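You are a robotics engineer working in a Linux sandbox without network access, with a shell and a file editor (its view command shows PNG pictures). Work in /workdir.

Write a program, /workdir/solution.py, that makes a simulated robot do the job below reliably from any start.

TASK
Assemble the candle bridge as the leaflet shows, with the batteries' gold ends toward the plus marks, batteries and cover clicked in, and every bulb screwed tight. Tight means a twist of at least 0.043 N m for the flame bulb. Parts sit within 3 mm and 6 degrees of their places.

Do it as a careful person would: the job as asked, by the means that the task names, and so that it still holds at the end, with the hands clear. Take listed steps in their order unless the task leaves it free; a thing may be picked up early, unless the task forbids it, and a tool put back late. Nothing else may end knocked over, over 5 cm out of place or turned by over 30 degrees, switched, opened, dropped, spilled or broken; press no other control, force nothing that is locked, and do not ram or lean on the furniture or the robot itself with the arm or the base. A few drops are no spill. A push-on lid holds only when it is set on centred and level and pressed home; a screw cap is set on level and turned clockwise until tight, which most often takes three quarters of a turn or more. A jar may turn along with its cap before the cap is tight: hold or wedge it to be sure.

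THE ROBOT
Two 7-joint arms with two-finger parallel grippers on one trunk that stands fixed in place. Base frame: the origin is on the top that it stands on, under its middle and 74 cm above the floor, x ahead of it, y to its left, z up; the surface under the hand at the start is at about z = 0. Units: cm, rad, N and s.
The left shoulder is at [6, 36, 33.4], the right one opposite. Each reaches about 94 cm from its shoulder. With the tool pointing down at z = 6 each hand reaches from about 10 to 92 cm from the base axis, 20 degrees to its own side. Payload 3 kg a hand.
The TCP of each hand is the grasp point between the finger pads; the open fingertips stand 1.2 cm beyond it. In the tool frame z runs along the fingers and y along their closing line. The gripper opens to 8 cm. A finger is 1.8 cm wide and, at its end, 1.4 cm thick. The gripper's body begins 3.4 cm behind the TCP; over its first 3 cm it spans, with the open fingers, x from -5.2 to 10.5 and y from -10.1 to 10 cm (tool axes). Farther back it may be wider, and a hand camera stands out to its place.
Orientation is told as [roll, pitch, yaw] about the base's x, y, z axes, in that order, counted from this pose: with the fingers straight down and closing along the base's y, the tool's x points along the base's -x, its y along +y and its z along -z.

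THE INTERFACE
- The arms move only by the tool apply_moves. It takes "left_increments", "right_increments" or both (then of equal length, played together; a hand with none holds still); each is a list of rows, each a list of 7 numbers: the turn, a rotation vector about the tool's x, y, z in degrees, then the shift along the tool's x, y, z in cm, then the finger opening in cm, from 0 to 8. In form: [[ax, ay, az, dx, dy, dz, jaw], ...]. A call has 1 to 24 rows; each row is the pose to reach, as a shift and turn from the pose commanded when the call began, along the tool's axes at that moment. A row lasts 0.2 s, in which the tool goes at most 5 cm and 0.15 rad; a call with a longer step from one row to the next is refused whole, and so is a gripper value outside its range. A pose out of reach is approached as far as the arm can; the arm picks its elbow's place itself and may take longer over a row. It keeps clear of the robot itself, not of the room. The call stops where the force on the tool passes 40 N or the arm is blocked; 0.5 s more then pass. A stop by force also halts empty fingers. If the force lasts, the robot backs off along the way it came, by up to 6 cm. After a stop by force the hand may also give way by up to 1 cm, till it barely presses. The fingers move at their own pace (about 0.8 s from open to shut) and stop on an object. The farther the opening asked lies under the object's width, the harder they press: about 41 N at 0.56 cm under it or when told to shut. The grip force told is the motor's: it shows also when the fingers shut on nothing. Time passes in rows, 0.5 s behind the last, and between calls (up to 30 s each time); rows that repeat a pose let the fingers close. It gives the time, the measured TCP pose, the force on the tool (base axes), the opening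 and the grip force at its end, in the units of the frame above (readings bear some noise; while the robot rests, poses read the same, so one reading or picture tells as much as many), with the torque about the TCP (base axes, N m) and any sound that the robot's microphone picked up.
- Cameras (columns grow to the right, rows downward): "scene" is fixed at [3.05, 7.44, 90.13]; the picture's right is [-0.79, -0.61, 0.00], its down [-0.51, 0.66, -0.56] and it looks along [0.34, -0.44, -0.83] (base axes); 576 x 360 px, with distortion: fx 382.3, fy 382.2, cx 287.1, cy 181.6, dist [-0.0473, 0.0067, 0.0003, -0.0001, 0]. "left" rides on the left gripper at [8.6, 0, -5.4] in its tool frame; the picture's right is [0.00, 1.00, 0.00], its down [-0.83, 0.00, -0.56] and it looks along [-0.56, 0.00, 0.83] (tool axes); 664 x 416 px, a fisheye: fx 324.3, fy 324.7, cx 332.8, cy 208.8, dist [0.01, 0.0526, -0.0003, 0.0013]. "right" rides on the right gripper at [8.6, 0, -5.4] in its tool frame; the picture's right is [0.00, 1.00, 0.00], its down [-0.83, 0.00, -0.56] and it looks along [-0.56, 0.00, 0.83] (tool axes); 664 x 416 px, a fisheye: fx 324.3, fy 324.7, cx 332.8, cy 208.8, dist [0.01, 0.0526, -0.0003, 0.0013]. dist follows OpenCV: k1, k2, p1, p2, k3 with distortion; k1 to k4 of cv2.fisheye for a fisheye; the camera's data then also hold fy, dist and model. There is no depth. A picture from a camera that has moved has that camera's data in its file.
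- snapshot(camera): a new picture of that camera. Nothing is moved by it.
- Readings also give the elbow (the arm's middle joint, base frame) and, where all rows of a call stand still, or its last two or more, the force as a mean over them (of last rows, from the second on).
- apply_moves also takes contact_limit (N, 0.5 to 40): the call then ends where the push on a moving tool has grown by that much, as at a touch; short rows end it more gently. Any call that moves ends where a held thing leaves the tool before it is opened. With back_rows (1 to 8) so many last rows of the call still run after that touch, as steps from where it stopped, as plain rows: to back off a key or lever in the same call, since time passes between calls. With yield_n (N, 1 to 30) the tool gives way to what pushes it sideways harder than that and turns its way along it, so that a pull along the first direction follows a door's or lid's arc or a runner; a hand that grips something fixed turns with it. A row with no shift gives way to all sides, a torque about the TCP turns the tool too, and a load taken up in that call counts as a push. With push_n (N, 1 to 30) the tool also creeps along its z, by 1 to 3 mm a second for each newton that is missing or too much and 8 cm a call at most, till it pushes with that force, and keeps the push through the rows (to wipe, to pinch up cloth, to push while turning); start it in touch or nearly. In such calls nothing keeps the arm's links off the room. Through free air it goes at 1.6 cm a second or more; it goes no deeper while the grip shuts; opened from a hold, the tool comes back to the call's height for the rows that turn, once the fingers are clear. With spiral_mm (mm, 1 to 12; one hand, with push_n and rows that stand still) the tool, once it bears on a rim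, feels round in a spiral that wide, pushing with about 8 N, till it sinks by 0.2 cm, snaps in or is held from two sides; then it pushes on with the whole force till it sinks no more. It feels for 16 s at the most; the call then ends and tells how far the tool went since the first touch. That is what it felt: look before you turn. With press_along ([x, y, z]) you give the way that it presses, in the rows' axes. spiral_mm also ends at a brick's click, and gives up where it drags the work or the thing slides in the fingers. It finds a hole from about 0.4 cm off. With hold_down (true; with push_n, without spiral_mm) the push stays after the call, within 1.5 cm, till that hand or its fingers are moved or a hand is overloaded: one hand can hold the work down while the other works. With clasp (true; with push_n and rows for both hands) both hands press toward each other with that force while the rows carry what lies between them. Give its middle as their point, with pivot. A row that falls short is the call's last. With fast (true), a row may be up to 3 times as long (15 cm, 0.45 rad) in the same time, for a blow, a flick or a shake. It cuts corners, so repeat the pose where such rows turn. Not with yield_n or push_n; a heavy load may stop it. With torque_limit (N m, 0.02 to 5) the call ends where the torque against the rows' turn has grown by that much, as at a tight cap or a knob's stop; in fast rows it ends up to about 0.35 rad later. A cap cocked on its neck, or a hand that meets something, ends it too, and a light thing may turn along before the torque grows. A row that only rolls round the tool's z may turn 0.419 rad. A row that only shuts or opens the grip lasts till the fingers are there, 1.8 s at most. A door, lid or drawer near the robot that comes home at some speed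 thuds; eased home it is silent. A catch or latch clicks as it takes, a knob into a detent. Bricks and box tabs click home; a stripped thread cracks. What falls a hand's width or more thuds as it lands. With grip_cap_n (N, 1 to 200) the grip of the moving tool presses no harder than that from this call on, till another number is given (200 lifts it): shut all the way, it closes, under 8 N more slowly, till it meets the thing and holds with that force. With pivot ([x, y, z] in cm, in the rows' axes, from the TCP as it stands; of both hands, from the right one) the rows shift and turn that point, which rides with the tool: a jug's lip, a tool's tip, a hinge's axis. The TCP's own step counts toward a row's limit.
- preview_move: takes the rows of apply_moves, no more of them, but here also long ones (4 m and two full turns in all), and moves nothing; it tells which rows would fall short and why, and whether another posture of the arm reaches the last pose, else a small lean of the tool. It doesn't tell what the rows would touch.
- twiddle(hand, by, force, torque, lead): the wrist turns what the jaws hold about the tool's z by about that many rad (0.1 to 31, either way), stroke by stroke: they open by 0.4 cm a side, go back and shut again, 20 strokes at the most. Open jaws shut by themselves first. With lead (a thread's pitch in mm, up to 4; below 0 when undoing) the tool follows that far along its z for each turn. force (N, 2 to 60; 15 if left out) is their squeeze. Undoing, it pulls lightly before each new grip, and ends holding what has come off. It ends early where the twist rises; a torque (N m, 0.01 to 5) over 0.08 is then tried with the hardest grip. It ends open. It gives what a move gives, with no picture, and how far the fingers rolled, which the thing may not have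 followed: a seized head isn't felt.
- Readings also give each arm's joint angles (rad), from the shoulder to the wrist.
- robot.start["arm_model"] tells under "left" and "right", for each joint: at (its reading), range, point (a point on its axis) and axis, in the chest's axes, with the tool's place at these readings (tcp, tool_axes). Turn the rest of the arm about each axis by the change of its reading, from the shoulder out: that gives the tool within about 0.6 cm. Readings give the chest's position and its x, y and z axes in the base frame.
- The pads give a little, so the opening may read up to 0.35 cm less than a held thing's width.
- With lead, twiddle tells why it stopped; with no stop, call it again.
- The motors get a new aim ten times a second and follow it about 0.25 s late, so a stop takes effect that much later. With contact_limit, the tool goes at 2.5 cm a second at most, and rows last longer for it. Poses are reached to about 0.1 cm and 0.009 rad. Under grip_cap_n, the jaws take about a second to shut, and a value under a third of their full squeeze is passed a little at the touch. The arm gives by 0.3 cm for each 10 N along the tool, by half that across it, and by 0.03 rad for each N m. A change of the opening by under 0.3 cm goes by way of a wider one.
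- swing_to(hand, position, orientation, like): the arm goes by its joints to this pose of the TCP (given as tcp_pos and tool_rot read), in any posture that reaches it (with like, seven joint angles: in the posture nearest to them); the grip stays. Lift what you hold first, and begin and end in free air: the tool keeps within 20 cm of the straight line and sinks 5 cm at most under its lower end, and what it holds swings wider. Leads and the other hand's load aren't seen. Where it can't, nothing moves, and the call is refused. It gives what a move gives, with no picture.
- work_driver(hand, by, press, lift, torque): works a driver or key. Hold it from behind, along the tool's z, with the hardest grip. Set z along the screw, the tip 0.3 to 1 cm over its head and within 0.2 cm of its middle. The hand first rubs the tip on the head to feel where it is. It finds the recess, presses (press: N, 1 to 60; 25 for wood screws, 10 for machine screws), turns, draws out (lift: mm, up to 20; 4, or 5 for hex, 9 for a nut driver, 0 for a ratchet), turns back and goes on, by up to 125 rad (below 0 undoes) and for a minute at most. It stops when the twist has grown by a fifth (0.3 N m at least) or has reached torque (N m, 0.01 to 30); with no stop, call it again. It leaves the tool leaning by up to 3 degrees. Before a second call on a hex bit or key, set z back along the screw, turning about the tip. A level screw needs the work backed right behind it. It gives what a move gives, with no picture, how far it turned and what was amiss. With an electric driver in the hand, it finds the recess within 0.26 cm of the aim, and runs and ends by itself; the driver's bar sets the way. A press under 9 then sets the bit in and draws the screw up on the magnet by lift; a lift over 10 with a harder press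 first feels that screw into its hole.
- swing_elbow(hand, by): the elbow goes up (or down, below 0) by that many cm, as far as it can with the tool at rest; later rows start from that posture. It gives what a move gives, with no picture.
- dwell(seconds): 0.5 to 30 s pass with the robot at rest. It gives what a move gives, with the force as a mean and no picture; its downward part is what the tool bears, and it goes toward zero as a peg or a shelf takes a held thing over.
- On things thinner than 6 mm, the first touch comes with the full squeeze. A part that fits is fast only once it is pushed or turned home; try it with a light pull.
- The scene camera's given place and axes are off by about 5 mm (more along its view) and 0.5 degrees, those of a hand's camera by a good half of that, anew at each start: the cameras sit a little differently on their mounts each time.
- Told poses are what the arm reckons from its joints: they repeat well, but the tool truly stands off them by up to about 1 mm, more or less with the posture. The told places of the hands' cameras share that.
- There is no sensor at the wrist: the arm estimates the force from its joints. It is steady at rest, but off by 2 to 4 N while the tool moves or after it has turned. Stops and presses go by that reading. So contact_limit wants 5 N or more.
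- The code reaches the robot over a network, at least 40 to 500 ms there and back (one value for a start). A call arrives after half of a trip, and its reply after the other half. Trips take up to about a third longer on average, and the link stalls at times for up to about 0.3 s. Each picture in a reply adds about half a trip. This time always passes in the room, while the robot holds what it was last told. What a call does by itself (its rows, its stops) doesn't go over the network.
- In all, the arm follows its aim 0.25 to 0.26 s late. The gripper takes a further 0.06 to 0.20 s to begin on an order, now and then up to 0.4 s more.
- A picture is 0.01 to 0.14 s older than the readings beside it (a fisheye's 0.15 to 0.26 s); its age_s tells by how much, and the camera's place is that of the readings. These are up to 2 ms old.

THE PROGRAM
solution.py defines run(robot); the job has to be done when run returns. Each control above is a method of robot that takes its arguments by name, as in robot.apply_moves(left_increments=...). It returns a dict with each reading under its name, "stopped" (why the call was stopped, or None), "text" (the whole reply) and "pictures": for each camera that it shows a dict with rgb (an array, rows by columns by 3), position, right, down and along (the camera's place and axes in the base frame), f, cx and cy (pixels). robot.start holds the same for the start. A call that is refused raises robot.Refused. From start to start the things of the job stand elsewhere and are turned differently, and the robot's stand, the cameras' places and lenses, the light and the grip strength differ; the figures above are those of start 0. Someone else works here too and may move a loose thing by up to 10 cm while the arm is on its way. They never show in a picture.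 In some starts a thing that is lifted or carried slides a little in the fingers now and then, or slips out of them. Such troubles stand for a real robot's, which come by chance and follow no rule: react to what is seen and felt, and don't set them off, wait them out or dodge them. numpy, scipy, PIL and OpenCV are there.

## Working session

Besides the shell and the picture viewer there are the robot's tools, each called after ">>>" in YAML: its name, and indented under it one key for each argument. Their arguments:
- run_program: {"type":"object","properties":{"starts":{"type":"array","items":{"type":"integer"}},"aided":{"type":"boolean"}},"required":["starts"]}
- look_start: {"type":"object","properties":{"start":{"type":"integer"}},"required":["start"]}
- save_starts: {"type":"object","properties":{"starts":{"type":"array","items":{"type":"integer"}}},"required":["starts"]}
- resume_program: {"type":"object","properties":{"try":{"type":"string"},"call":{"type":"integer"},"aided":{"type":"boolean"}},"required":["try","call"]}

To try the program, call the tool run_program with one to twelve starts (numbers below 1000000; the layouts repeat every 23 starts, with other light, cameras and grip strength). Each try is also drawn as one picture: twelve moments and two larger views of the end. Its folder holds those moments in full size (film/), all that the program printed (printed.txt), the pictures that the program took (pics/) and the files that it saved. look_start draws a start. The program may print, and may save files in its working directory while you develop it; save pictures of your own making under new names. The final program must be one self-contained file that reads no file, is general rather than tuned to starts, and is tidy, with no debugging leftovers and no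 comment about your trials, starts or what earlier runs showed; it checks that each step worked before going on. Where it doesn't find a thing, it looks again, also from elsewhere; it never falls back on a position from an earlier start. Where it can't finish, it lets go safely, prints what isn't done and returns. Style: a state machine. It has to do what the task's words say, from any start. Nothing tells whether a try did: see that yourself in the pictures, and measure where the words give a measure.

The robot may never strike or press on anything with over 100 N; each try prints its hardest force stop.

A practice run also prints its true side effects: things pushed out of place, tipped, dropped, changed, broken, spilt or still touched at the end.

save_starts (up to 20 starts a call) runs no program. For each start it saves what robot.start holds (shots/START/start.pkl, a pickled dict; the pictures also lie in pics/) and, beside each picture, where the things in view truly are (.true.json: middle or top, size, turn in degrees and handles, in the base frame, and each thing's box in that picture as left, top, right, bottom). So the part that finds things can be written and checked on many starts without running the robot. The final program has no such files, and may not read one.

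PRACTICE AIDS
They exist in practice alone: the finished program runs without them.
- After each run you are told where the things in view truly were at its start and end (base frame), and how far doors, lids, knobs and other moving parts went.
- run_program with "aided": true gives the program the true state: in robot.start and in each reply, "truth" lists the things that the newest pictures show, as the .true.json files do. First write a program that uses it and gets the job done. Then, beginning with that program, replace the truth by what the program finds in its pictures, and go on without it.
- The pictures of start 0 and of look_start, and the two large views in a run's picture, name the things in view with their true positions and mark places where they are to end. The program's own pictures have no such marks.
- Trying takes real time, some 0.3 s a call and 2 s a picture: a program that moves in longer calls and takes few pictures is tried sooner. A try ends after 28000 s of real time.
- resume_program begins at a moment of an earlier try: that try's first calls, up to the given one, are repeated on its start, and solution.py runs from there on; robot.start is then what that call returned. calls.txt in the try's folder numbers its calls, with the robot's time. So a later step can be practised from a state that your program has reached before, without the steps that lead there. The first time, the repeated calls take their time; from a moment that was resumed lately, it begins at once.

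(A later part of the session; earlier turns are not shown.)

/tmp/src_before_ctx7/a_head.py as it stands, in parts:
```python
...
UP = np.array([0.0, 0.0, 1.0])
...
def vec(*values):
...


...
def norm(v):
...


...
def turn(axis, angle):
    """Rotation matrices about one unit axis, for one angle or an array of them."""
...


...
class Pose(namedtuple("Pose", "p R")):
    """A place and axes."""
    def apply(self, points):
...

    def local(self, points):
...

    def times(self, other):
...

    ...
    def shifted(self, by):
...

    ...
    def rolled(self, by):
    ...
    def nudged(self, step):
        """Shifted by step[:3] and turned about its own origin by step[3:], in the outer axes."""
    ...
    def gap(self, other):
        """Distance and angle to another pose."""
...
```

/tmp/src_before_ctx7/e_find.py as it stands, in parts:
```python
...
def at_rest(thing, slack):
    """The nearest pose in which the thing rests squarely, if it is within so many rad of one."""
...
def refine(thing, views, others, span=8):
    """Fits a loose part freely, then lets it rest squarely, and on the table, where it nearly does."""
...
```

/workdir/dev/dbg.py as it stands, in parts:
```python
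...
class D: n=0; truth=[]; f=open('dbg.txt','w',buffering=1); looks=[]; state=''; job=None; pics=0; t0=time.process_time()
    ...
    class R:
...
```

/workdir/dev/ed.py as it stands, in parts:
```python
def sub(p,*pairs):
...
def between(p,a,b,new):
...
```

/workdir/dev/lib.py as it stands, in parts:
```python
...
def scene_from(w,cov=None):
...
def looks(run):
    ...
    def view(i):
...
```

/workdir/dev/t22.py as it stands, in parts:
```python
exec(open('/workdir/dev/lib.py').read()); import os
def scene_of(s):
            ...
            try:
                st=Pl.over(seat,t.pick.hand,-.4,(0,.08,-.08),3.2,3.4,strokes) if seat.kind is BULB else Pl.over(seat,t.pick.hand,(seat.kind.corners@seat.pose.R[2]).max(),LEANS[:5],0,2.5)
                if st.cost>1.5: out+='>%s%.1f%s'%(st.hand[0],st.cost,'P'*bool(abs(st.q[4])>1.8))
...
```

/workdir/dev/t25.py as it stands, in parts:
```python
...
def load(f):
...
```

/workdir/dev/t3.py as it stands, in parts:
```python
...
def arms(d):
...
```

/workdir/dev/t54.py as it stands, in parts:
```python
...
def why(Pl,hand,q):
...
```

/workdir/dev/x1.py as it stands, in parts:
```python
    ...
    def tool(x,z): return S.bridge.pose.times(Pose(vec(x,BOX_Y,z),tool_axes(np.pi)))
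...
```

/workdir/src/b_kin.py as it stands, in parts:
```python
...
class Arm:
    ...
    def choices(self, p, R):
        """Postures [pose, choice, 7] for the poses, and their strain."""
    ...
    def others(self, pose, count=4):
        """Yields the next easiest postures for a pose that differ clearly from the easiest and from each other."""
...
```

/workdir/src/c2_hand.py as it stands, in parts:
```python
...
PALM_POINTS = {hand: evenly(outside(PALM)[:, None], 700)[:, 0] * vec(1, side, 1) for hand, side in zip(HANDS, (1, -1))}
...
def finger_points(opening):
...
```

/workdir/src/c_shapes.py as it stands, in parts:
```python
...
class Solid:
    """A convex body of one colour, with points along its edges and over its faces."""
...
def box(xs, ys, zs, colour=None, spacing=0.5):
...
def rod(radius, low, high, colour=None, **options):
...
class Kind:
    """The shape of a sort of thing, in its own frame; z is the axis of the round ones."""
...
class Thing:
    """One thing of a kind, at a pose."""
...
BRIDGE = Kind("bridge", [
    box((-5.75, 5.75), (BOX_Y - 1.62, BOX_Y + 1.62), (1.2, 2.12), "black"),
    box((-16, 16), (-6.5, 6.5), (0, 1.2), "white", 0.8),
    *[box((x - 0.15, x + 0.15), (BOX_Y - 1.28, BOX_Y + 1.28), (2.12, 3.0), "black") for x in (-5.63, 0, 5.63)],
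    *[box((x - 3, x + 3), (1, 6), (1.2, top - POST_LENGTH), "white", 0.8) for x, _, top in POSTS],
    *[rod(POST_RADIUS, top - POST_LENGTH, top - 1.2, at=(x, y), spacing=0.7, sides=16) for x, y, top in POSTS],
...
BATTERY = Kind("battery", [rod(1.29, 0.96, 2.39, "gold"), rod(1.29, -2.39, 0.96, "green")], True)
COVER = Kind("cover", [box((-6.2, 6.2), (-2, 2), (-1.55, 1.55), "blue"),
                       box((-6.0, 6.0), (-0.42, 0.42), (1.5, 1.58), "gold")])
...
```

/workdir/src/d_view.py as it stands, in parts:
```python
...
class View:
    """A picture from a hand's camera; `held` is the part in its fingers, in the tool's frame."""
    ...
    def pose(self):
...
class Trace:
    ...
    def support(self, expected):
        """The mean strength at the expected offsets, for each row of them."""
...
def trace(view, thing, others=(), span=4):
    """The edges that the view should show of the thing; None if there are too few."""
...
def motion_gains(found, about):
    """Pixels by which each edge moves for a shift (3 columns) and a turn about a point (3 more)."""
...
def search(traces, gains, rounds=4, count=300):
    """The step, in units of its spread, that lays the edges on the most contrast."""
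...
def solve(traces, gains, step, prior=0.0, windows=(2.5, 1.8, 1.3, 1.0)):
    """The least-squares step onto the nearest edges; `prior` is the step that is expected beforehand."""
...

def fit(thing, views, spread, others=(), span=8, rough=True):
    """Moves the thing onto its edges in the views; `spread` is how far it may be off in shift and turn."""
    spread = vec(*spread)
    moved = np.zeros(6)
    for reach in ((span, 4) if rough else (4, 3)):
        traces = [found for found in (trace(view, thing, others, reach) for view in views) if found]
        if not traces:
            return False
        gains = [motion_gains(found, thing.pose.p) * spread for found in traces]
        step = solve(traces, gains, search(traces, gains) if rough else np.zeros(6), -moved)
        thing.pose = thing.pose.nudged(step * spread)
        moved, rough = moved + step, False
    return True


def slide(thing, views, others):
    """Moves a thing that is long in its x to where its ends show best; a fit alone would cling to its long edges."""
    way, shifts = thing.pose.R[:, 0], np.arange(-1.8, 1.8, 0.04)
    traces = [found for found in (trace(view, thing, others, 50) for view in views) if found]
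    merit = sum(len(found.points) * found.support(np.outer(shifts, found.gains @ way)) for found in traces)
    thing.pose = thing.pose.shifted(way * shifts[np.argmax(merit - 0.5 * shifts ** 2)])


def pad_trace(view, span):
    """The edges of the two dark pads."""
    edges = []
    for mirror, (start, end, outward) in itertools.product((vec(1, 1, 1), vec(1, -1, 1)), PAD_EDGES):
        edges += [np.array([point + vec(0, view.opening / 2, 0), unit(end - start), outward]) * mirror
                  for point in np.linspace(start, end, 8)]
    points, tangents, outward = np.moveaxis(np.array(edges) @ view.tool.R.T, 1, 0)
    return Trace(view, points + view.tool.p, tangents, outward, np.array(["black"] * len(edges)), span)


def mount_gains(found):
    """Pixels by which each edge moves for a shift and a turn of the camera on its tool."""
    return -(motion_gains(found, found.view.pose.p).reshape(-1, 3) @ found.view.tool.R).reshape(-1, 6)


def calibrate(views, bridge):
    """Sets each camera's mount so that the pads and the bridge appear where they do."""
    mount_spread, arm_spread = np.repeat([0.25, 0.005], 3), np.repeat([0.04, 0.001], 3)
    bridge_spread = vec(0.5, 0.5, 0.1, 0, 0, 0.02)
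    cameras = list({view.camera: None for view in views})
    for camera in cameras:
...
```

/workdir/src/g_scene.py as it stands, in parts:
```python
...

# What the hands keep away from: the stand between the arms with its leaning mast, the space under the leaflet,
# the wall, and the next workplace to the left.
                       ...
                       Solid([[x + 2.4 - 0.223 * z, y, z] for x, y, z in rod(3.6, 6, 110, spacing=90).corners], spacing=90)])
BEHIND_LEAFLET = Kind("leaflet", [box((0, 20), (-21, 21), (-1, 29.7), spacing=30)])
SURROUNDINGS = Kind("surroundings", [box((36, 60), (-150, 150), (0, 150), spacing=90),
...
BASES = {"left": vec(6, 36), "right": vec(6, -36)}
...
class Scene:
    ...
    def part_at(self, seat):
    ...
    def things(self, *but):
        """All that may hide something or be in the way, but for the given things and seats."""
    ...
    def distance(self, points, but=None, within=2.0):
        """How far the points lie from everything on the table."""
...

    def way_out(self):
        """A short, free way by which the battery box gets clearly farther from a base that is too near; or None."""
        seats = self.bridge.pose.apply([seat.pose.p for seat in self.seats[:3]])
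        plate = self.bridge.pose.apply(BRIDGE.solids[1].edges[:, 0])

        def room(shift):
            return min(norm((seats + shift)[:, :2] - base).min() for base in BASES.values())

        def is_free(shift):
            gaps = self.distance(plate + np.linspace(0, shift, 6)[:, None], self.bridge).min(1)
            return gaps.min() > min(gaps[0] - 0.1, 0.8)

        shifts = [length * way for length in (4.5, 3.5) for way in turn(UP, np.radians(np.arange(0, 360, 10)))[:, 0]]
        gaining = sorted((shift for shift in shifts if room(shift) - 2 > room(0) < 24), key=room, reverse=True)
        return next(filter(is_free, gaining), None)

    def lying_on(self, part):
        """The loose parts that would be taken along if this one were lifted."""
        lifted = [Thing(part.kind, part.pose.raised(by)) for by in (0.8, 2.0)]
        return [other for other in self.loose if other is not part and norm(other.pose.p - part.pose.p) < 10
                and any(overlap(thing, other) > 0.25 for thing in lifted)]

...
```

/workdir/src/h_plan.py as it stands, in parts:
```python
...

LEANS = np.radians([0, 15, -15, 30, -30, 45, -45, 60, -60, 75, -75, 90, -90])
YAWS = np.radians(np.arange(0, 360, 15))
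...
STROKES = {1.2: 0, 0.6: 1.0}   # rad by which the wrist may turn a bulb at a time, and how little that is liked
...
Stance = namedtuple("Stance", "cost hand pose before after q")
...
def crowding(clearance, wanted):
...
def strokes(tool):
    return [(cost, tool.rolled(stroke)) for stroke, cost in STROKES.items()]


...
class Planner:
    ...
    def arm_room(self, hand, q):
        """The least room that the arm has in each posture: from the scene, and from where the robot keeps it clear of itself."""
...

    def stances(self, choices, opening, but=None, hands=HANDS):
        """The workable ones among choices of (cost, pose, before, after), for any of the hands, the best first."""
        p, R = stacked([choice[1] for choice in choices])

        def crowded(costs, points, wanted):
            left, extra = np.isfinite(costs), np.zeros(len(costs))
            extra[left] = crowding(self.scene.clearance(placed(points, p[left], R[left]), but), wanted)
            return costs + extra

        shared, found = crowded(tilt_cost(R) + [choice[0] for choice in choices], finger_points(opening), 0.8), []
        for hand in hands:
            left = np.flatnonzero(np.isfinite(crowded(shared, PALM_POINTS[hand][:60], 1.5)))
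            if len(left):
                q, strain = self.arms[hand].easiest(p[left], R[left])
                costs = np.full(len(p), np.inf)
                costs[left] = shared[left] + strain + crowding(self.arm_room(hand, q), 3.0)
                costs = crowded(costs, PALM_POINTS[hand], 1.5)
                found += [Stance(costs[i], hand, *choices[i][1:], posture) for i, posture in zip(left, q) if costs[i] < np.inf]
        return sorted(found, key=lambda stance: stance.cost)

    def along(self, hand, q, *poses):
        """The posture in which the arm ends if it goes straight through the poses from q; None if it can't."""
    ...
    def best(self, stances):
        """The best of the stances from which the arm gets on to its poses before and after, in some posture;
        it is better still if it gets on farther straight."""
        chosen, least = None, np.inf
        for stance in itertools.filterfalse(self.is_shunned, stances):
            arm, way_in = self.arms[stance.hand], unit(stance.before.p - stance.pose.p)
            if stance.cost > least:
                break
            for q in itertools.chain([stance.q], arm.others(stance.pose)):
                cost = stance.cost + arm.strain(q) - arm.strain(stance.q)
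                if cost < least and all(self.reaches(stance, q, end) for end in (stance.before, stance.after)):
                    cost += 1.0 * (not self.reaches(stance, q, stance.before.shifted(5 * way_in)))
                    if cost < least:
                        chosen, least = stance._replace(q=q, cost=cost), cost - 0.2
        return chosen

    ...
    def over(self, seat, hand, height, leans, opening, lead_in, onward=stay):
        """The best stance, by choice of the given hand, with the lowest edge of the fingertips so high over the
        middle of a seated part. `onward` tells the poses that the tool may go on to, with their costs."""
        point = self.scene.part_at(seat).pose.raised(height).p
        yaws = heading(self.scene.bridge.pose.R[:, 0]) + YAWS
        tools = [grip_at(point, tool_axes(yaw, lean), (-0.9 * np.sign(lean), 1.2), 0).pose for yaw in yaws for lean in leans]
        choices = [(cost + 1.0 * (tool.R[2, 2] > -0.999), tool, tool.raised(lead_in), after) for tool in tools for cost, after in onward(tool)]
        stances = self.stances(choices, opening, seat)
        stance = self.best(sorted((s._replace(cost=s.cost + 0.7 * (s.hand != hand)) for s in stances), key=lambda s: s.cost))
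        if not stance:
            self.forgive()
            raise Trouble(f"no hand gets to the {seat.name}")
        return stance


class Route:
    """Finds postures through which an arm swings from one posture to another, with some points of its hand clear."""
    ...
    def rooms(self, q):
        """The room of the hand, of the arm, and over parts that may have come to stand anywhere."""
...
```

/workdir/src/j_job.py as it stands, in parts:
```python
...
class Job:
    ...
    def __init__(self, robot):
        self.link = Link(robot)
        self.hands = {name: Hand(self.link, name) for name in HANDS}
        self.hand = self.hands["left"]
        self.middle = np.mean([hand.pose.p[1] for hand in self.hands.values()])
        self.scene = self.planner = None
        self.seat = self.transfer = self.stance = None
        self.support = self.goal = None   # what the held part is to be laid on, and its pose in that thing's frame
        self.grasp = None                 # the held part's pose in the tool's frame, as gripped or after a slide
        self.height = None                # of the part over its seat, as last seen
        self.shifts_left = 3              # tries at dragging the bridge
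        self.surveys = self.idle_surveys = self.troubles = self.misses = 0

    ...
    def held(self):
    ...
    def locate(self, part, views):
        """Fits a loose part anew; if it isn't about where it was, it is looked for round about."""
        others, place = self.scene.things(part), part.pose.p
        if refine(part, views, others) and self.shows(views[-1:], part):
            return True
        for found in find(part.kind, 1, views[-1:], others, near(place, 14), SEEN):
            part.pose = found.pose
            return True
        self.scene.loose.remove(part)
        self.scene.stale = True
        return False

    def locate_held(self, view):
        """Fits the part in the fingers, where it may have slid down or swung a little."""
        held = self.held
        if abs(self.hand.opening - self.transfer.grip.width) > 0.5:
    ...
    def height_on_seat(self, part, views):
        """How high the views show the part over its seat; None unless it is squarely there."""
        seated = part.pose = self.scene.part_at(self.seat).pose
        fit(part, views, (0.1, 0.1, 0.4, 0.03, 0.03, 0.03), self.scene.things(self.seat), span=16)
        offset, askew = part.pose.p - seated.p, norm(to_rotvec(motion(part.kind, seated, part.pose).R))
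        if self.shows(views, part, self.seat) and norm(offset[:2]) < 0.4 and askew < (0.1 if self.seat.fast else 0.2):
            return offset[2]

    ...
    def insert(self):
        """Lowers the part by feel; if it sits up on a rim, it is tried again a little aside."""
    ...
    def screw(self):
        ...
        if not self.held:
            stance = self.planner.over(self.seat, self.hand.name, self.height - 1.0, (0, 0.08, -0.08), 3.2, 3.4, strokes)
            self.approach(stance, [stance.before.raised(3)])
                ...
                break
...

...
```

```bash
cd /workdir && export OMP_NUM_THREADS=1 OPENBLAS_NUM_THREADS=1 && cat > /tmp/e5.py <<'EOF'
import sys; sys.path.insert(0,'/workdir/dev')
from ed import *
between('g_scene.py',"    def way_out(","    def lying_on(",'''    def way_out(self):
        """A short, free way by which the seats get clearly farther from a base that is too near; or None."""
        seats = self.bridge.pose.apply([seat.pose.p for seat in self.seats])
        wanted = vec(*(25 if seat.kind in (BATTERY, COVER) else 23 for seat in self.seats))
        plate = self.bridge.pose.apply(BRIDGE.solids[1].edges[:, 0])

        def lack(shift):
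            places = (seats + shift)[:, :2]
            return np.max([13 - norm(places), *(wanted - norm(places - base) for base in BASES.values())])

        def is_free(shift):
            gaps = self.distance(plate + np.linspace(0, shift, 6)[:, None], self.bridge).min(1)
            return gaps.min() > min(gaps[0] - 0.1, 0.8)

        shifts = [length * way for length in (4.5, 3.5) for way in turn(UP, np.radians(np.arange(0, 360, 10)))[:, 0]]
        gaining = sorted((shift for shift in shifts if max(lack(shift), 0) + 1.5 < lack(0)), key=lack)
        return next(filter(is_free, gaining), None)

''')
sub('h_plan.py',
("    def stances(self, choices,",'''    def effort(self, hand, q):
        return self.arms[hand].strain(q) + crowding(self.arm_room(hand, q), 3.0)

    def postures(self, hand, p, R):
        """The posture of least effort for each pose, and that effort: the easiest one, unless that is cramped."""
        q, strain = self.arms[hand].choices(p, R)
        rows, efforts = np.arange(len(p)), np.full(strain.shape, np.inf)
        easiest = rows, strain.argmin(1)
        efforts[easiest] = strain[easiest] + crowding(self.arm_room(hand, q[easiest]), 3.0)
        rivals = (strain + 0.5 < efforts[easiest][:, None]) & (np.arange(strain.shape[1]) % 2 == 0)
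        if rivals.any():
            efforts[rivals] = self.effort(hand, q[rivals])
        return q[rows, efforts.argmin(1)], efforts.min(1)

    def stances(self, choices,'''),
("""            left = np.flatnonzero(np.isfinite(crowded(shared, PALM_POINTS[hand][:60], 1.5)))
            if len(left):
                q, strain = self.arms[hand].easiest(p[left], R[left])
                costs = np.full(len(p), np.inf)
                costs[left] = shared[left] + strain + crowding(self.arm_room(hand, q), 3.0)
                costs = crowded(costs, PALM_POINTS[hand], 1.5)
                found += [Stance(costs[i], hand, *choices[i][1:], posture) for i, posture in zip(left, q) if costs[i] < np.inf]
""","""            rough = np.where(np.isfinite(crowded(shared, PALM_POINTS[hand][:60], 1.5)), shared, np.inf)
            costs = crowded(rough, PALM_POINTS[hand], 1.5)
            left = np.flatnonzero(np.isfinite(costs))
            if len(left):
                found += [Stance(costs[i] + effort, hand, *choices[i][1:], q)
                          for i, q, effort in zip(left, *self.postures(hand, p[left], R[left])) if effort < np.inf]
"""),
("""            for q in itertools.chain([stance.q], arm.others(stance.pose)):
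                cost = stance.cost + arm.strain(q) - arm.strain(stance.q)
""","""            postures = np.array([stance.q, *arm.others(stance.pose)])
            efforts = self.effort(stance.hand, postures)
            for q, cost in zip(postures, stance.cost + efforts - efforts[0]):
"""),
("    return [(cost, tool.rolled(stroke)) for stroke, cost in STROKES.items()]\n",
'''    """A hand that leans to get within its reach turns a bulb in short strokes only."""
    lean = norm(tool.R[:2, 2])
    return [(cost + 12 * lean, tool.rolled(stroke)) for stroke, cost in STROKES.items() if stroke * lean < 0.11]
'''),
("choices = [(cost + 1.0 * (tool.R[2, 2] > -0.999), tool,","choices = [(cost, tool,"),
("LEANS = np.radians(","SLIGHT_LEANS = (0, 0.08, -0.08, 0.16, -0.16)\nLEANS = np.radians("))
sub('j_job.py',("(0, 0.08, -0.08), 3.2","SLIGHT_LEANS, 3.2"),
("""        hand = self.hand
        return max(stroke * (self.planner.along(hand.name, hand.q, hand.pose, hand.pose.rolled(stroke)) is not None) for stroke in STROKES)
""","""        hand = self.hand
        ends = [end for _, end in strokes(hand.pose) if self.planner.along(hand.name, hand.q, hand.pose, end) is not None]
        return max((hand.pose.gap(end)[1] for end in ends), default=0)
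"""))
EOF
python3 /tmp/e5.py; sed -i 's/-.4,(0,.08,-.08),3.2,3.4,strokes/-.4,SLIGHT_LEANS,3.2,3.4,strokes/; s/if st.cost>1.5: out+=.>%s%.1f%s.%(st.hand\[0\],st.cost,/if st.cost>1.5: out+=">%s%.1f@%d%s"%(st.hand[0],st.cost,tl(st),/' dev/t22.py; (timeout 570 python3 dev/t22.py 0 5 6 8 > /tmp/a.txt 2>&1 & timeout 570 python3 dev/t22.py 12 16 18 22 > /tmp/b.txt 2>&1; wait; cat /tmp/a.txt /tmp/b.txt)
```

```text
0 38s 3s [20 12  1  0  2  0  0  1]  shift[ 3.  -1.7] l0.5 |bat r r2.5(0/0) |cov r3.3(0/0 z5.3) |dri l2.3(14/15) r l r l |sle l r2.4(45/45) l2.9(30/60) r3.0(30/60) r3.7(15/75) |bul r3.0(29/30)>r4.6@4P r r2.4(14/15)>r3.5@4 r r
5 32s 11s [21  8  3  2  2]  shift[2.2 2.7] l0.2 |bat l2.5(15/0) r4.8(0/0P)>r3.1@0P |cov r5.6(0/0 z5.1P)>l3.2@14 |dri l r l l l4.1(30/30~) |sle l r l r r2.6(45/45) |bul l r r r2.4(30/30) r5.2(59/59)
6 34s 14s [14 12  9  1]  shift[1.5 4.2] l0.2 |bat l r3.8(15/0P) |cov l6.3(17/0 z5.2~) |dri l l l l r |sle l l r r l |bul l l l r r4.3(44/45)
8 34s 6s [16 19  1  2]  shift[2.9 3.4] l0.0 |bat l r3.0(0/0P) |cov [cov r3.0(29/29 z2.3)] l3.1(0/0 z5.2) |dri l l l r l3.4(15/15) |sle l l l l l2.8(30/59) |bul l r l r r
12 45s 24s [14 15  3  1  1]  shift[4.5 0. ] l0.0 |bat r2.2(15/0P) l4.6(15/0~) |cov r6.0(0/0 z5.2P) |dri l l l l!route0!route1 l3.1(29/30) |sle l l l l l |bul l l2.5(0/0) l2.6(30/30) r3.0(29/30) r5.2(59/59)
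16 41s 6s [22 14  2  0  2]  shift[3.  1.8] l0.3 |bat l r2.1(12/15) |cov r5.1(0/0 z5.3) |dri l l l l2.4(15/14) [sle l0.3(15/14)] l2.0(30/29) |sle l l l l [sle l3.3(15/14)] l |bul l2.0(0/0) r2.3(0/0) r2.9(29/29) r2.6(30/29) r3.3(29/29)
18 53s 24s [16 12  4  2  2  1  1]  shift[ 4.2 -1.5] r1.2 |bat r2.1(0/15P) r2.9(0/0P)>r1.7@0P |cov r5.4(0/0 z5.2P)>r2.2@14P |dri r r r3.0(14/15) r3.3(45/45) [sle l0.0(0/0)] r |sle r r r r r2.9(45/45) |bul r r r r2.1(14/15) r
22 34s 17s [19 10  6  2  0  0  1]  |bat r2.6(15/0P) [bat r5.0(0/0p)] l |cov r5.5(0/0 z5.4P) |dri l l l l l |sle l l l l l |bul l r l r l2.5(30/30)
```

```bash
cd /workdir && export OMP_NUM_THREADS=1 OPENBLAS_NUM_THREADS=1 && ls -t /tmp/fail12_* | head -3; cat > dev/t60.py <<'EOF'
exec(open('/workdir/dev/t54.py').read().rsplit("if __name__",1)[0])
s,h,q,g,hull,w,filled,loose=pickle.load(open(sys.argv[1],'rb')); S,Pl=scene_of(s); by=S.way_out()
if by is not None: S.bridge.pose=S.bridge.pose.shifted(by)
S.loose=[Thing(KINDS[k],Pose(*p)) for k,p in loose]
for x,f in zip(S.seats,filled): x.filled=f
R=Route(Pl,h,q,g,np.vstack([PALM_POINTS[h],finger_points(w+1),hull]))
for e in (q,g):
    print(e,R.arm.pose(e).p,R.rooms(e[None]),why(Pl,h,e))
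    for f in (R.rise,R.climb):
        c=f(e); print('  ',f.__name__,len(c),*( (c[-1],R.arm.pose(c[-1]).p,R.rooms(c[-1][None]),why(Pl,h,c[-1])) if len(c) else ()))
EOF
python3 dev/t60.py $(ls -t /tmp/fail12_* | sed -n 2p)
```

```text
/tmp/fail12_14.pkl
/tmp/fail12_12.pkl
[-0.904  0.277  1.923  2.8    2.583 -0.506 -3.371] [ 20.748 -20.07   13.676] [[2.    1.724 6.475]] own9:1.7
   rise 0
   climb 18 [-1.237  1.363  1.68   2.796  2.128  0.441 -3.224] [33.143 -1.991 33.391] [[ 2.     4.    15.183]] scene0:4.0
[-1.93   1.098 -1.347  2.995  1.16   0.789 -1.947] [ -5.925 -12.552  10.373] [[2.    3.471 2.884]] own7:3.5
   rise 3 [-1.771  1.434 -2.124  2.907  0.538  1.307 -2.03 ] [ -5.925 -12.552  29.997] [[ 2.     3.853 22.508]] ownP34:3.9
   climb 18 [-1.573  1.416 -1.743  2.732  0.606  0.641 -2.431] [-29.712 -13.571  33.071] [[ 2.     4.    24.761]] scene0:4.0
```

```bash
cd /workdir && export OMP_NUM_THREADS=1 OPENBLAS_NUM_THREADS=1 && ls -lt /tmp/fail12_* | head -3; python3 dev/t60.py /tmp/fail12_14.pkl
```

```text
-rw-r--r-- 1 agent agent 5658 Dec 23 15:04 /tmp/fail12_14.pkl
-rw-r--r-- 1 agent agent 2394 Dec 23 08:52 /tmp/fail12_12.pkl
[-0.177 -1.01   1.98   2.126  0.686  1.184 -1.026] [ -1.591 -10.068   7.692] [[1.072 4.    0.   ]] scene0:4.0
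   rise 5 [ 0.065 -0.808  1.524  2.027  0.39   1.555 -1.022] [ -1.591 -10.068  30.   ] [[ 1.061  1.486 22.308]] scene7:1.5
   climb 18 [ 0.384 -0.733  1.516  2.009  0.329  1.235 -0.671] [-17.092 -12.638  33.309] [[ 2.     4.    24.715]] scene0:4.0
[0.942 0.732 0.213 1.242 0.032 1.675 0.347] [ 32.769 -21.72   22.465] [[ 2.     4.    14.773]] scene0:4.0
   rise 2 [0.946 0.697 0.22  1.107 0.04  1.842 0.366] [ 32.769 -21.719  29.999] [[ 2.     4.    22.307]] scene0:4.0
   climb 18 [ 0.15   0.287  0.651  1.818  0.18   2.041 -0.156] [32.756  3.853 33.721] [[ 2.     4.    23.992]] scene0:4.0
```

```bash
cd /workdir && export OMP_NUM_THREADS=1 OPENBLAS_NUM_THREADS=1 && cat > /tmp/e6.py <<'EOF'
import sys; sys.path.insert(0,'/workdir/dev')
from ed import *
between('g_scene.py',"# What the hands keep away from","BEHIND_LEAFLET =",'''# What the hands keep away from: the stand between the arms, its leaning mast and the way round behind that,
# the space under the leaflet, the wall, and the next workplace to the left.
STAND = Kind("stand", [rod(4.7, 0, 6, spacing=9), box((-11, 7.5), (-2.5, 2.5), (6, 10.5), spacing=9),
                       Solid([[x + front - 0.223 * z, y, z] for x, y, z in rod(3.6, 6, 110, spacing=90).corners
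                              for front in (2.4, -50)], spacing=90)])
''')
sub('e_find.py',("""        return False
    square = at_rest(thing, 0.15)
""","""        return False
    if thing.kind is COVER:
        slide(thing, views, others)
    square = at_rest(thing, 0.15)
"""))
sub('j_job.py',("""        offset, askew = part.pose.p""","""        if part.kind is COVER:
            slide(part, views, self.scene.things(self.seat))
        offset, askew = part.pose.p"""))
EOF
python3 /tmp/e6.py; cat > dev/t61.py <<'EOF'
# slide(): cover views of earlier runs, with the start pose put off lengthwise
from lib import *
for run in sorted(glob.glob('/workdir/runs/02[67]_*')):
    run=run.split('/')[-1]
    try: L,view=looks(run)
    except Exception: continue
    o=[]
    for i,l in enumerate(L):
        if l['seat']==2 and l['state'] in('LOOK','CHECK') and l['world']:
            S=scene_from(l['world']); v=view(i)
            if l['state']=='LOOK':
                c=[p for p in S.loose if p.kind is COVER]
                if not c or norm(c[0].pose.p-v.tool.p)>20: continue
                c=c[0]; others=S.things(c)
            else: c=S.part_at(S.seats[2]); others=S.things(S.seats[2])
            base=c.pose; r=[]
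            for d in (0,1,-1):
                c.pose=base.shifted(d*base.R[:,0])
                if l['state']=='LOOK': refine(c,[v],others)
                else: fit(c,[v],(.1,.1,.4,.03,.03,.03),others,span=16); slide(c,[v],others)
                r.append(base.local(c.pose.p)[0])
            o.append(l['state'][0]+'%.1f'%r[0]+('' if np.ptp(r)<.15 else '(%.1f,%.1f)'%tuple(r[1:])))
    print(run,*o,flush=True)
EOF
(python3 dev/t22.py 12 6 > /tmp/a.txt 2>&1 & python3 dev/t61.py; wait; cat /tmp/a.txt)
```

```text
026_start1 L0.1 L-0.0 C0.1 C0.1
026_start2 L-0.1(0.4,-0.1) L-0.0 C0.3 C0.0
026_start20 L-0.1 L0.0 C0.1 C-0.0
026_start9 L0.2 L-0.0 C0.1 C0.0 C-0.0 C0.0
027_start100 L0.0 L0.1 L-0.1 L0.0 L-0.1 L-0.0 L0.1 L-0.1 C0.1(0.4,0.2) C0.1
027_start103 L-0.0 L0.0 C0.0 C-0.0
027_start104 L-0.0 L0.1 C-0.1 C-0.3 C-0.3 C-0.3 C0.1 C0.0
027_start106 L-0.2 L0.1 C0.1(0.2,0.3) C0.1
027_start108 L0.2 L-0.0 C0.1(0.2,-0.1) C0.0(0.2,-0.1)
027_start109 L0.2 L-0.1 L-0.2 L0.0 C0.1 C0.0
027_start110 L1.2(1.2,-0.0) L1.2(1.2,-0.1) C0.2(1.0,-0.4) C1.3(1.0,0.8) C0.1(0.9,0.5)
027_start114
027_start115 L0.0 L0.1 C0.1(0.4,0.2) C0.0
027_start96 L0.5(1.4,-1.1) L0.2 L-0.0 L-0.2 L0.1 C0.1(0.8,0.2) C0.0
12 46s 21s [14 15  3  3  1]  shift[4.5 0. ] l0.0 |bat r2.2(15/0P) l4.6(15/0~) |cov r6.0(0/0 z5.2P) |dri l l l l l3.3(29/30) |sle l l l l l |bul l l2.5(0/0) l2.6(30/30) r3.0(29/30) r5.2(59/59)
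6 37s 12s [14 11  9  2]  shift[1.5 4.2] l0.2 |bat l r3.8(15/0P) |cov l6.3(17/0 z5.2~) |dri l l l l r |sle l l r r l |bul l l l r r4.3(44/45)
```

```bash
cd /workdir && export OMP_NUM_THREADS=1 OPENBLAS_NUM_THREADS=1 && cat > /tmp/e7.py <<'EOF'
import sys; sys.path.insert(0,'/workdir/dev')
from ed import *
sub('e_find.py',("""    if thing.kind is COVER:
        slide(thing, views, others)
""",""))
sub('j_job.py',("""        if part.kind is COVER:
            slide(part, views, self.scene.things(self.seat))
""",""))
between('d_view.py',"def fit(thing","def pad_trace(",'''def slide(thing, views, others):
    """Moves a thing that is long in its x to where its ends show best; a fit alone would cling to its long edges."""
    shifts = np.arange(-1.8, 1.8, 0.04)
    for _ in range(2):
        way = thing.pose.R[:, 0]
        traces = [found for found in (trace(view, thing, others, 50) for view in views) if found]
        merit = sum(len(found.points) * found.support(np.outer(shifts, found.gains @ way)) for found in traces)
        thing.pose = thing.pose.shifted(way * shifts[np.argmax(merit - 0.5 * shifts ** 2)])


def fit(thing, views, spread, others=(), span=8, rough=True):
    """Moves the thing onto its edges in the views; `spread` is how far it may be off in shift and turn."""
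    spread = vec(*spread)
    moved = np.zeros(6)
    for reach in ((span, 4) if rough else (4, 3)):
        traces = [found for found in (trace(view, thing, others, reach) for view in views) if found]
        if not traces:
            return False
        gains = [motion_gains(found, thing.pose.p) * spread for found in traces]
        step = solve(traces, gains, search(traces, gains) if rough else np.zeros(6), -moved)
        thing.pose = thing.pose.nudged(step * spread)
        if rough and thing.kind is COVER:
            slide(thing, views, others)
        moved, rough = moved + step, False
    return True


''')
p='/workdir/dev/t61.py'; s=open(p).read()
s=s.replace("; slide(c,[v],others)","").replace("in('LOOK','CHECK')","in('LOOK','CHECK','PICK','ALIGN')").replace("            else: c=S.part_at","""            elif l['held']: c=Thing(COVER,v.tool.times(v.held.pose)); others=[]; v=View(v.rgb,v.camera,v.tool,v.opening)
            else: c=S.part_at""").replace("                else: fit(c","                elif l['held']: fit(c,[v],(.04,.04,.3,.02,.02,0),span=10)\n                else: fit(c")
open(p,'w').write(s)
EOF
python3 /tmp/e7.py; python3 dev/t61.py
```

```text
026_start1 L0.1 L-0.0 P-0.1 A0.0 A0.0 A0.0 C0.1 C0.1
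026_start2 L-0.1 L-0.0 P-0.0 A-0.0(0.0,0.1) A-0.0 C0.2 C0.0
026_start20 L-0.1 L0.0 P-0.0 A-0.0(0.4,-0.0) A-0.0 C0.1 C-0.0
026_start9 L0.2 L-0.0 P0.0 A-0.0(0.2,0.1) A-0.0 C0.0 C0.0 C-0.0 C0.0
027_start100 L0.0(0.2,0.0) L0.1 L-0.1 L0.0 L-0.1 L-0.0 P0.2(1.0,1.0) A0.0(0.2,0.1) A-0.0(0.2,-0.2) L0.1 L-0.1 P-0.1 A0.0 A-0.0 C0.1(0.3,0.1) C0.1
027_start103 L-0.0 L0.0 P-0.0(0.7,0.1) A-0.0 A-0.1 C0.0 C-0.0
027_start104 L-0.1 L0.1 P-0.1(0.0,-0.1) A-0.0 A-0.0 A-0.0 A-0.0 A-0.0 A-0.0 C-0.1 C-0.3 C-0.2 C-0.3 C0.1 C0.0
027_start106 L-0.2 L0.1 P-0.1 A-0.0 A0.0 C0.1 C0.1
027_start108 L0.2 L-0.0 P-0.0 A0.0 A0.0 A-0.0(0.8,0.8) A0.0(0.8,0.7) C0.1 C0.0
027_start109 L0.2 L-0.1 P-0.0(1.0,-0.0) A0.0(1.0,0.0) A-0.0(1.0,-0.0) L-0.2 L0.0 P0.0 A0.0 A-0.0 C0.1 C0.0
027_start110 L1.2 L1.2 P-1.1(-1.2,-1.0) A-1.2 A-1.0(-1.2,-1.0) A-1.1(-1.2,-1.0) A-1.0(-1.2,-1.0) A-1.0(-1.2,-1.0) A-1.0(-1.2,-1.0) A-1.1(-1.2,-1.0) A-1.1(-1.2,-1.0) A-1.1(-1.3,-1.0) A-1.1 A-1.2(-1.3,-1.0) C0.2(0.9,0.9) C0.9 C0.1(0.9,0.4) P0.7 A1.3(2.8,-1.1) A0.0(1.8,-2.7)
027_start114
027_start115 L-0.0 L0.1 P-0.1 A-0.0 A0.0 C0.1 C0.0
027_start96 L0.2(1.4,-1.2) L0.2 L-0.0 P0.1(0.6,0.2) A0.1(0.3,-0.1) A0.1 L-0.2 L0.1 P-0.1 A-0.0 A-0.0 C0.1(0.8,0.1) C0.0
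```

```bash
cd /workdir && wc -l src/* && cat dev/mk.sh && cat dev/dbg.py && cat dev/st.py && cat dev/ev.sh dev/lg.sh
```

```text
   135 src/a_head.py
   134 src/b_kin.py
    31 src/c2_hand.py
   143 src/c_shapes.py
   293 src/d_view.py
   142 src/e_find.py
    63 src/f_table.py
   135 src/g_scene.py
   399 src/h_plan.py
   113 src/i_hand.py
   438 src/j_job.py
  2026 total
#!/bin/bash
# mk.sh final | mk.sh ['python line'] [experiment file]
cd /workdir; cat src/a_head.py src/b_kin.py src/c_shapes.py src/c2_hand.py src/[d-z]_*.py > solution.py
if [ "$1" != final ]; then cat dev/dbg.py >> solution.py; [ -n "$2" ] && cat dev/$2 >> solution.py; [ -n "$1" ] && echo "$1" >> solution.py; fi; python3 -m py_compile solution.py && wc -l solution.py


# ==== dev hook ====
import pickle,time,traceback,resource
class D: n=0; truth=[]; f=open('dbg.txt','w',buffering=1); looks=[]; state=''; job=None; pics=0; t0=time.process_time()
def say(*a): print(*a,file=D.f)
def r2(v,n=2): return np.round(np.asarray(v,float),n).tolist()
_call=Link.call
def call(s,control,**a):
    D.n+=1
    try: r=_call(s,control,**a)
    except Trouble as e: D.n-=1; say(f' {control} REFUSED',str(e)[20:70],r2(a.get('position',0),1),r2(a.get('like',0))); raise
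    h=a.get('hand') or a.get('camera') or ('left' if 'left_increments' in a else 'right' if 'right_increments' in a else D.job.hand.name)
    if control=='snapshot': D.truth=r.get('truth') or []; D.pics+=1; say(f' #{D.n} snap {len(D.looks)}',[l for l in r['text'].split('\n') if 'heard' in l] or '')
    else:
        ex=[l[:110] for l in r['text'].split('\n') if not l.startswith(('left_','right_','chest','clock','left joints','right joints','stops so','stopped in','strokes'))]
        if control!='dwell' or ex: say(f" #{D.n} {control[:5]}{'*'*('contact_limit' in a)} {h[0]} t={r['clock']:.0f} p={r[h+'_tcp_pos']} r={r2(r[h+'_tool_rot'])} F={r[h+'_contact_force']} o={r[h+'_opening']} g={r[h+'_gripper_force']}",r2(r[h+'_joint angles'],1) if control=='swing_to' else '',ex or '')
    return r
Link.call=call
_look=Hand.look
def look(s):
    v=_look(s); J=D.job
    D.looks.append(dict(n=D.n,state=D.state,hand=s.name,tool=tuple(v.tool),opening=v.opening,truth=D.truth,mount=tuple(s.camera.mount),held=s.held and (s.held.kind.name,tuple(s.held.pose)),seat=J.seat and J.scene.seats.index(J.seat),world=world_of(J)))
    return v
Hand.look=look
def world_of(J):
    S=J.scene
    return S and dict(bridge=tuple(S.bridge.pose),mat=tuple(S.mat.pose),leaflet=tuple(S.leaflet.pose),loose=[(p.kind.name,tuple(p.pose),p.set_aside) for p in S.loose],seats=[(x.filled,x.fast,x.done) for x in S.seats])
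TN={'battery':'battery','cover':'battery cover','drip ring':'drip ring','sleeve':'candle sleeve','bulb':'flame bulb','bridge':'candle bridge'}
def err(kind,pose):
    p=pose.raised(7.4).p if kind is BRIDGE else pose.p
    T=[t for t in D.truth if t['name']==TN[kind.name]]
    if not T: return ''
    t=min(T,key=lambda t:norm(vec(*t['centre'])-p)); return f"err={r2(p-t['centre'])} tilt={t['tilt']}"+(f" yaw={np.degrees(heading(pose.R[:,0])):.1f}/{t['yaw']}" if kind is BRIDGE else '')
_shows=Job.shows
def shows(s,views,thing,*but):
    e=evidence(thing,views,s.scene.things(thing,*but)) or 0
    say(f'   {thing.kind.name} ev={e:.2f} p={r2(thing.pose.p)} ax={r2(thing.axis)}',err(thing.kind,thing.pose),('off='+str(r2(thing.pose.p-s.scene.part_at(but[0]).pose.p))) if but else ''); return _shows(s,views,thing,*but)
Job.shows=shows
_agree=agreement
def agreement(thing,views,others):
    a=_agree(thing,views,others); say(f'   bridge agree={a:.2f} p={r2(thing.pose.p)}',err(thing.kind,thing.pose)); return a
_held=Job.locate_held
def held(s,view):
    _held(s,view); g=s.transfer.grip.pose.inverse(); v=View(view.rgb,view.camera,Pose(np.zeros(3),np.eye(3)),view.opening)
    say(f'   held d={r2(s.held.pose.p-g.p)} rot={r2(to_rotvec(s.held.pose.R@g.R.T))} ev={evidence(s.held,[v],[]) or 0:.2f} ag={_agree(s.held,[v],[]):.2f}',err(s.held.kind,view.tool.times(s.held.pose)))
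Job.locate_held=held
_step=Job.step
def step(s,state):
    D.job=s; D.state=state.name; say(f"{state.name} {s.seat.name if s.seat else ''} cpu={time.process_time()-D.t0:.0f}/{resource.getrusage(0).ru_maxrss>>10}")
    if state.name=='CHOOSE':
        S=s.scene; pickle.dump(dict(world=world_of(s),cams={h:(vars(x.camera)|dict(told=tuple(x.camera.told),mount=tuple(x.camera.mount))) for h,x in s.hands.items()},cov=S.clutter.covered,start={k:v for k,v in s.link.robot.start.items() if k!='pictures'},jaw={h:x.jaw for h,x in s.hands.items()},hand=s.hand.name,middle=s.middle),open(f'ck{D.n}.pkl','wb'))
    try: r=_step(s,state)
    except Trouble as e: say('  TROUBLE',e); raise
    except Exception: say(traceback.format_exc()); raise
    finally: pickle.dump(D.looks,open('looks.pkl','wb'))
    if state.name=='CHOOSE' and r.name=='LOOK':
        t=s.transfer; say(f"   {t.pick.hand} cost={t.cost:.1f} {t.part.kind.name} at {r2(t.part.pose.p,1)} grip={[g is t.grip for g in GRIPS[t.part.kind]].index(True)} {'seat' if t.seat else 'ASIDE'}")
    if state.name=='CHOOSE' and D.stop and s.seat and s.scene.seats.index(s.seat)>=D.stop: return State.FINISH
    return r
Job.step=step
D.stop=0
D.resume=None; D.exp=None
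def restored(robot,run,n):
    c=pickle.load(open(f'/workdir/runs/{run}/ck{n}.pkl','rb')); D.n=n
    class R:
        Refused=robot.Refused
        def __getattr__(s,k): return getattr(robot,k)
    r=R(); r.start={**c['start'],**{k:v for k,v in robot.dwell(seconds=0.5).items() if k!='pictures'},'pictures':{h:None for h in HANDS}}; D.n+=1
    init=Camera.__init__; Camera.__init__=lambda *a:None; J=Job(r); Camera.__init__=init
    for h,d in c['cams'].items(): vars(J.hands[h].camera).update(d,told=Pose(*d['told']),mount=Pose(*d['mount'])); J.hands[h].jaw=c['jaw'][h]
    K={k.name:k for k in (COVER,BATTERY,SLEEVE,RING,BULB)}; w=c['world']
    S=Scene(Thing(BRIDGE,Pose(*w['bridge'])),Thing(MAT,Pose(*w['mat'])),Thing(LEAFLET,Pose(*w['leaflet']))); S.stale=False
    for k,p,a in w['loose']: S.loose.append(Thing(K[k],Pose(*p))); S.loose[-1].set_aside=a
    for x,f in zip(S.seats,w['seats']): x.filled,x.fast,x.done=f
    S.clutter.covered=cov=c['cov']
    for k in cov: S.clutter.gaps[k]=CELL*(ndimage.distance_transform_edt(~cov[k])-ndimage.distance_transform_edt(cov[k]))
    J.scene=S; J.planner=Planner(S,{h:x.arm for h,x in J.hands.items()}); J.hand=J.hands[c['hand']]; J.middle=c['middle']; J.surveys=1; D.job=J
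    return J
def run(robot):
    if not D.resume: return Job(robot).run()
    J=restored(robot,*D.resume)
    if D.exp:
        try: D.exp(J)
        except Exception: say(traceback.format_exc()); raise
        finally: pickle.dump(D.looks,open('looks.pkl','wb'))
    else:
        sv=Job.survey
        def once(s): Job.survey=sv; return State.CHOOSE
        Job.survey=once; J.run()
import re,sys,glob,collections,numpy as np
A=collections.defaultdict(list)
for f in sorted(sum((glob.glob(f'/workdir/runs/{r}*/dbg.txt') for r in sys.argv[1:]),[])):
    st=''; run=f.split('/')[-2]; ins=collections.Counter(); ev=[]
    for l in open(f):
        if re.match('[A-Z]+ ',l):
            st=l.split()[0]; seat=' '.join(l.split()[1:-1]); kind=seat.split(' at')[0]; cpu=l.split('=')[-1].strip()
            if st=='INSERT': ins[seat]+=1
            if st=='SURVEY' and seat: ev.append('survey@'+seat)
        m=re.match(r'   held d=(\[.*?\]) rot=(\[.*?\]) ev=(\S+) ag=(\S+)',l)
        if m:
            d,r=np.array(eval(m[1])),np.array(eval(m[2])); A['held',kind].append((float(m[3]),float(m[4])))
            if np.abs(d).max()>.2 or np.abs(r).max()>.05: ev.append(f'{st[:2]}:{seat}:d{d.round(1).tolist()}r{r[1]}')
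        m=re.match(r'   (\D+) ev=(\S+) p=',l)
        if m: A[st,m[1]].append((float(m[2]),0))
        m=re.match(r'   bridge agree=(\S+)',l)
        if m: A['bridge',kind].append((float(m[1]),0))
        if 'TROUBLE' in l: ev.append('T:'+seat+':'+l[10:45].strip())
    print(run,'cpu',cpu,{k:v for k,v in ins.items() if v>1},*dict.fromkeys(ev),sep=' | ')
if len(sys.argv)>1:
  for k in sorted(A):
    a=np.array(A[k]); print(k,len(a),np.sort(a[:,0])[:4],np.median(a[:,0]).round(2),*((np.sort(a[:,1])[:4],np.median(a[:,1]).round(2)) if k[0]=='held' else ()))
#!/bin/bash
# ev.sh RUN : condensed log (no plain moves)
awk '/^SURVEY/{s=1;print;next} /^[A-Z]/{s=0} {if(!s||$0!~/^ #/)print}' /workdir/runs/$1/dbg.txt | grep -v "snap [0-9]\|^ #.* $\|twidd\|heard: snap" | sed 's/ g=[0-9.]*//; s/, /,/g; s/ cpu=.*//; s/ tilt=0//' | cut -c1-${2:-160}
#!/bin/bash
# lg.sh RUN 'start-regex' [nlines] [width] : log from the first match on, surveys shortened
awk -v pat="$2" '$0~pat{f=1} f' /workdir/runs/$1/dbg.txt | awk '/^SURVEY/{s=1;print;next} /^[A-Z]/{s=0} {if(!s||$0!~/^ #/)print}' | sed 's/ g=[0-9.]*//; s/, /,/g; s/ cpu=.*//' | cut -c1-${4:-150} | head -${3:-60}
```

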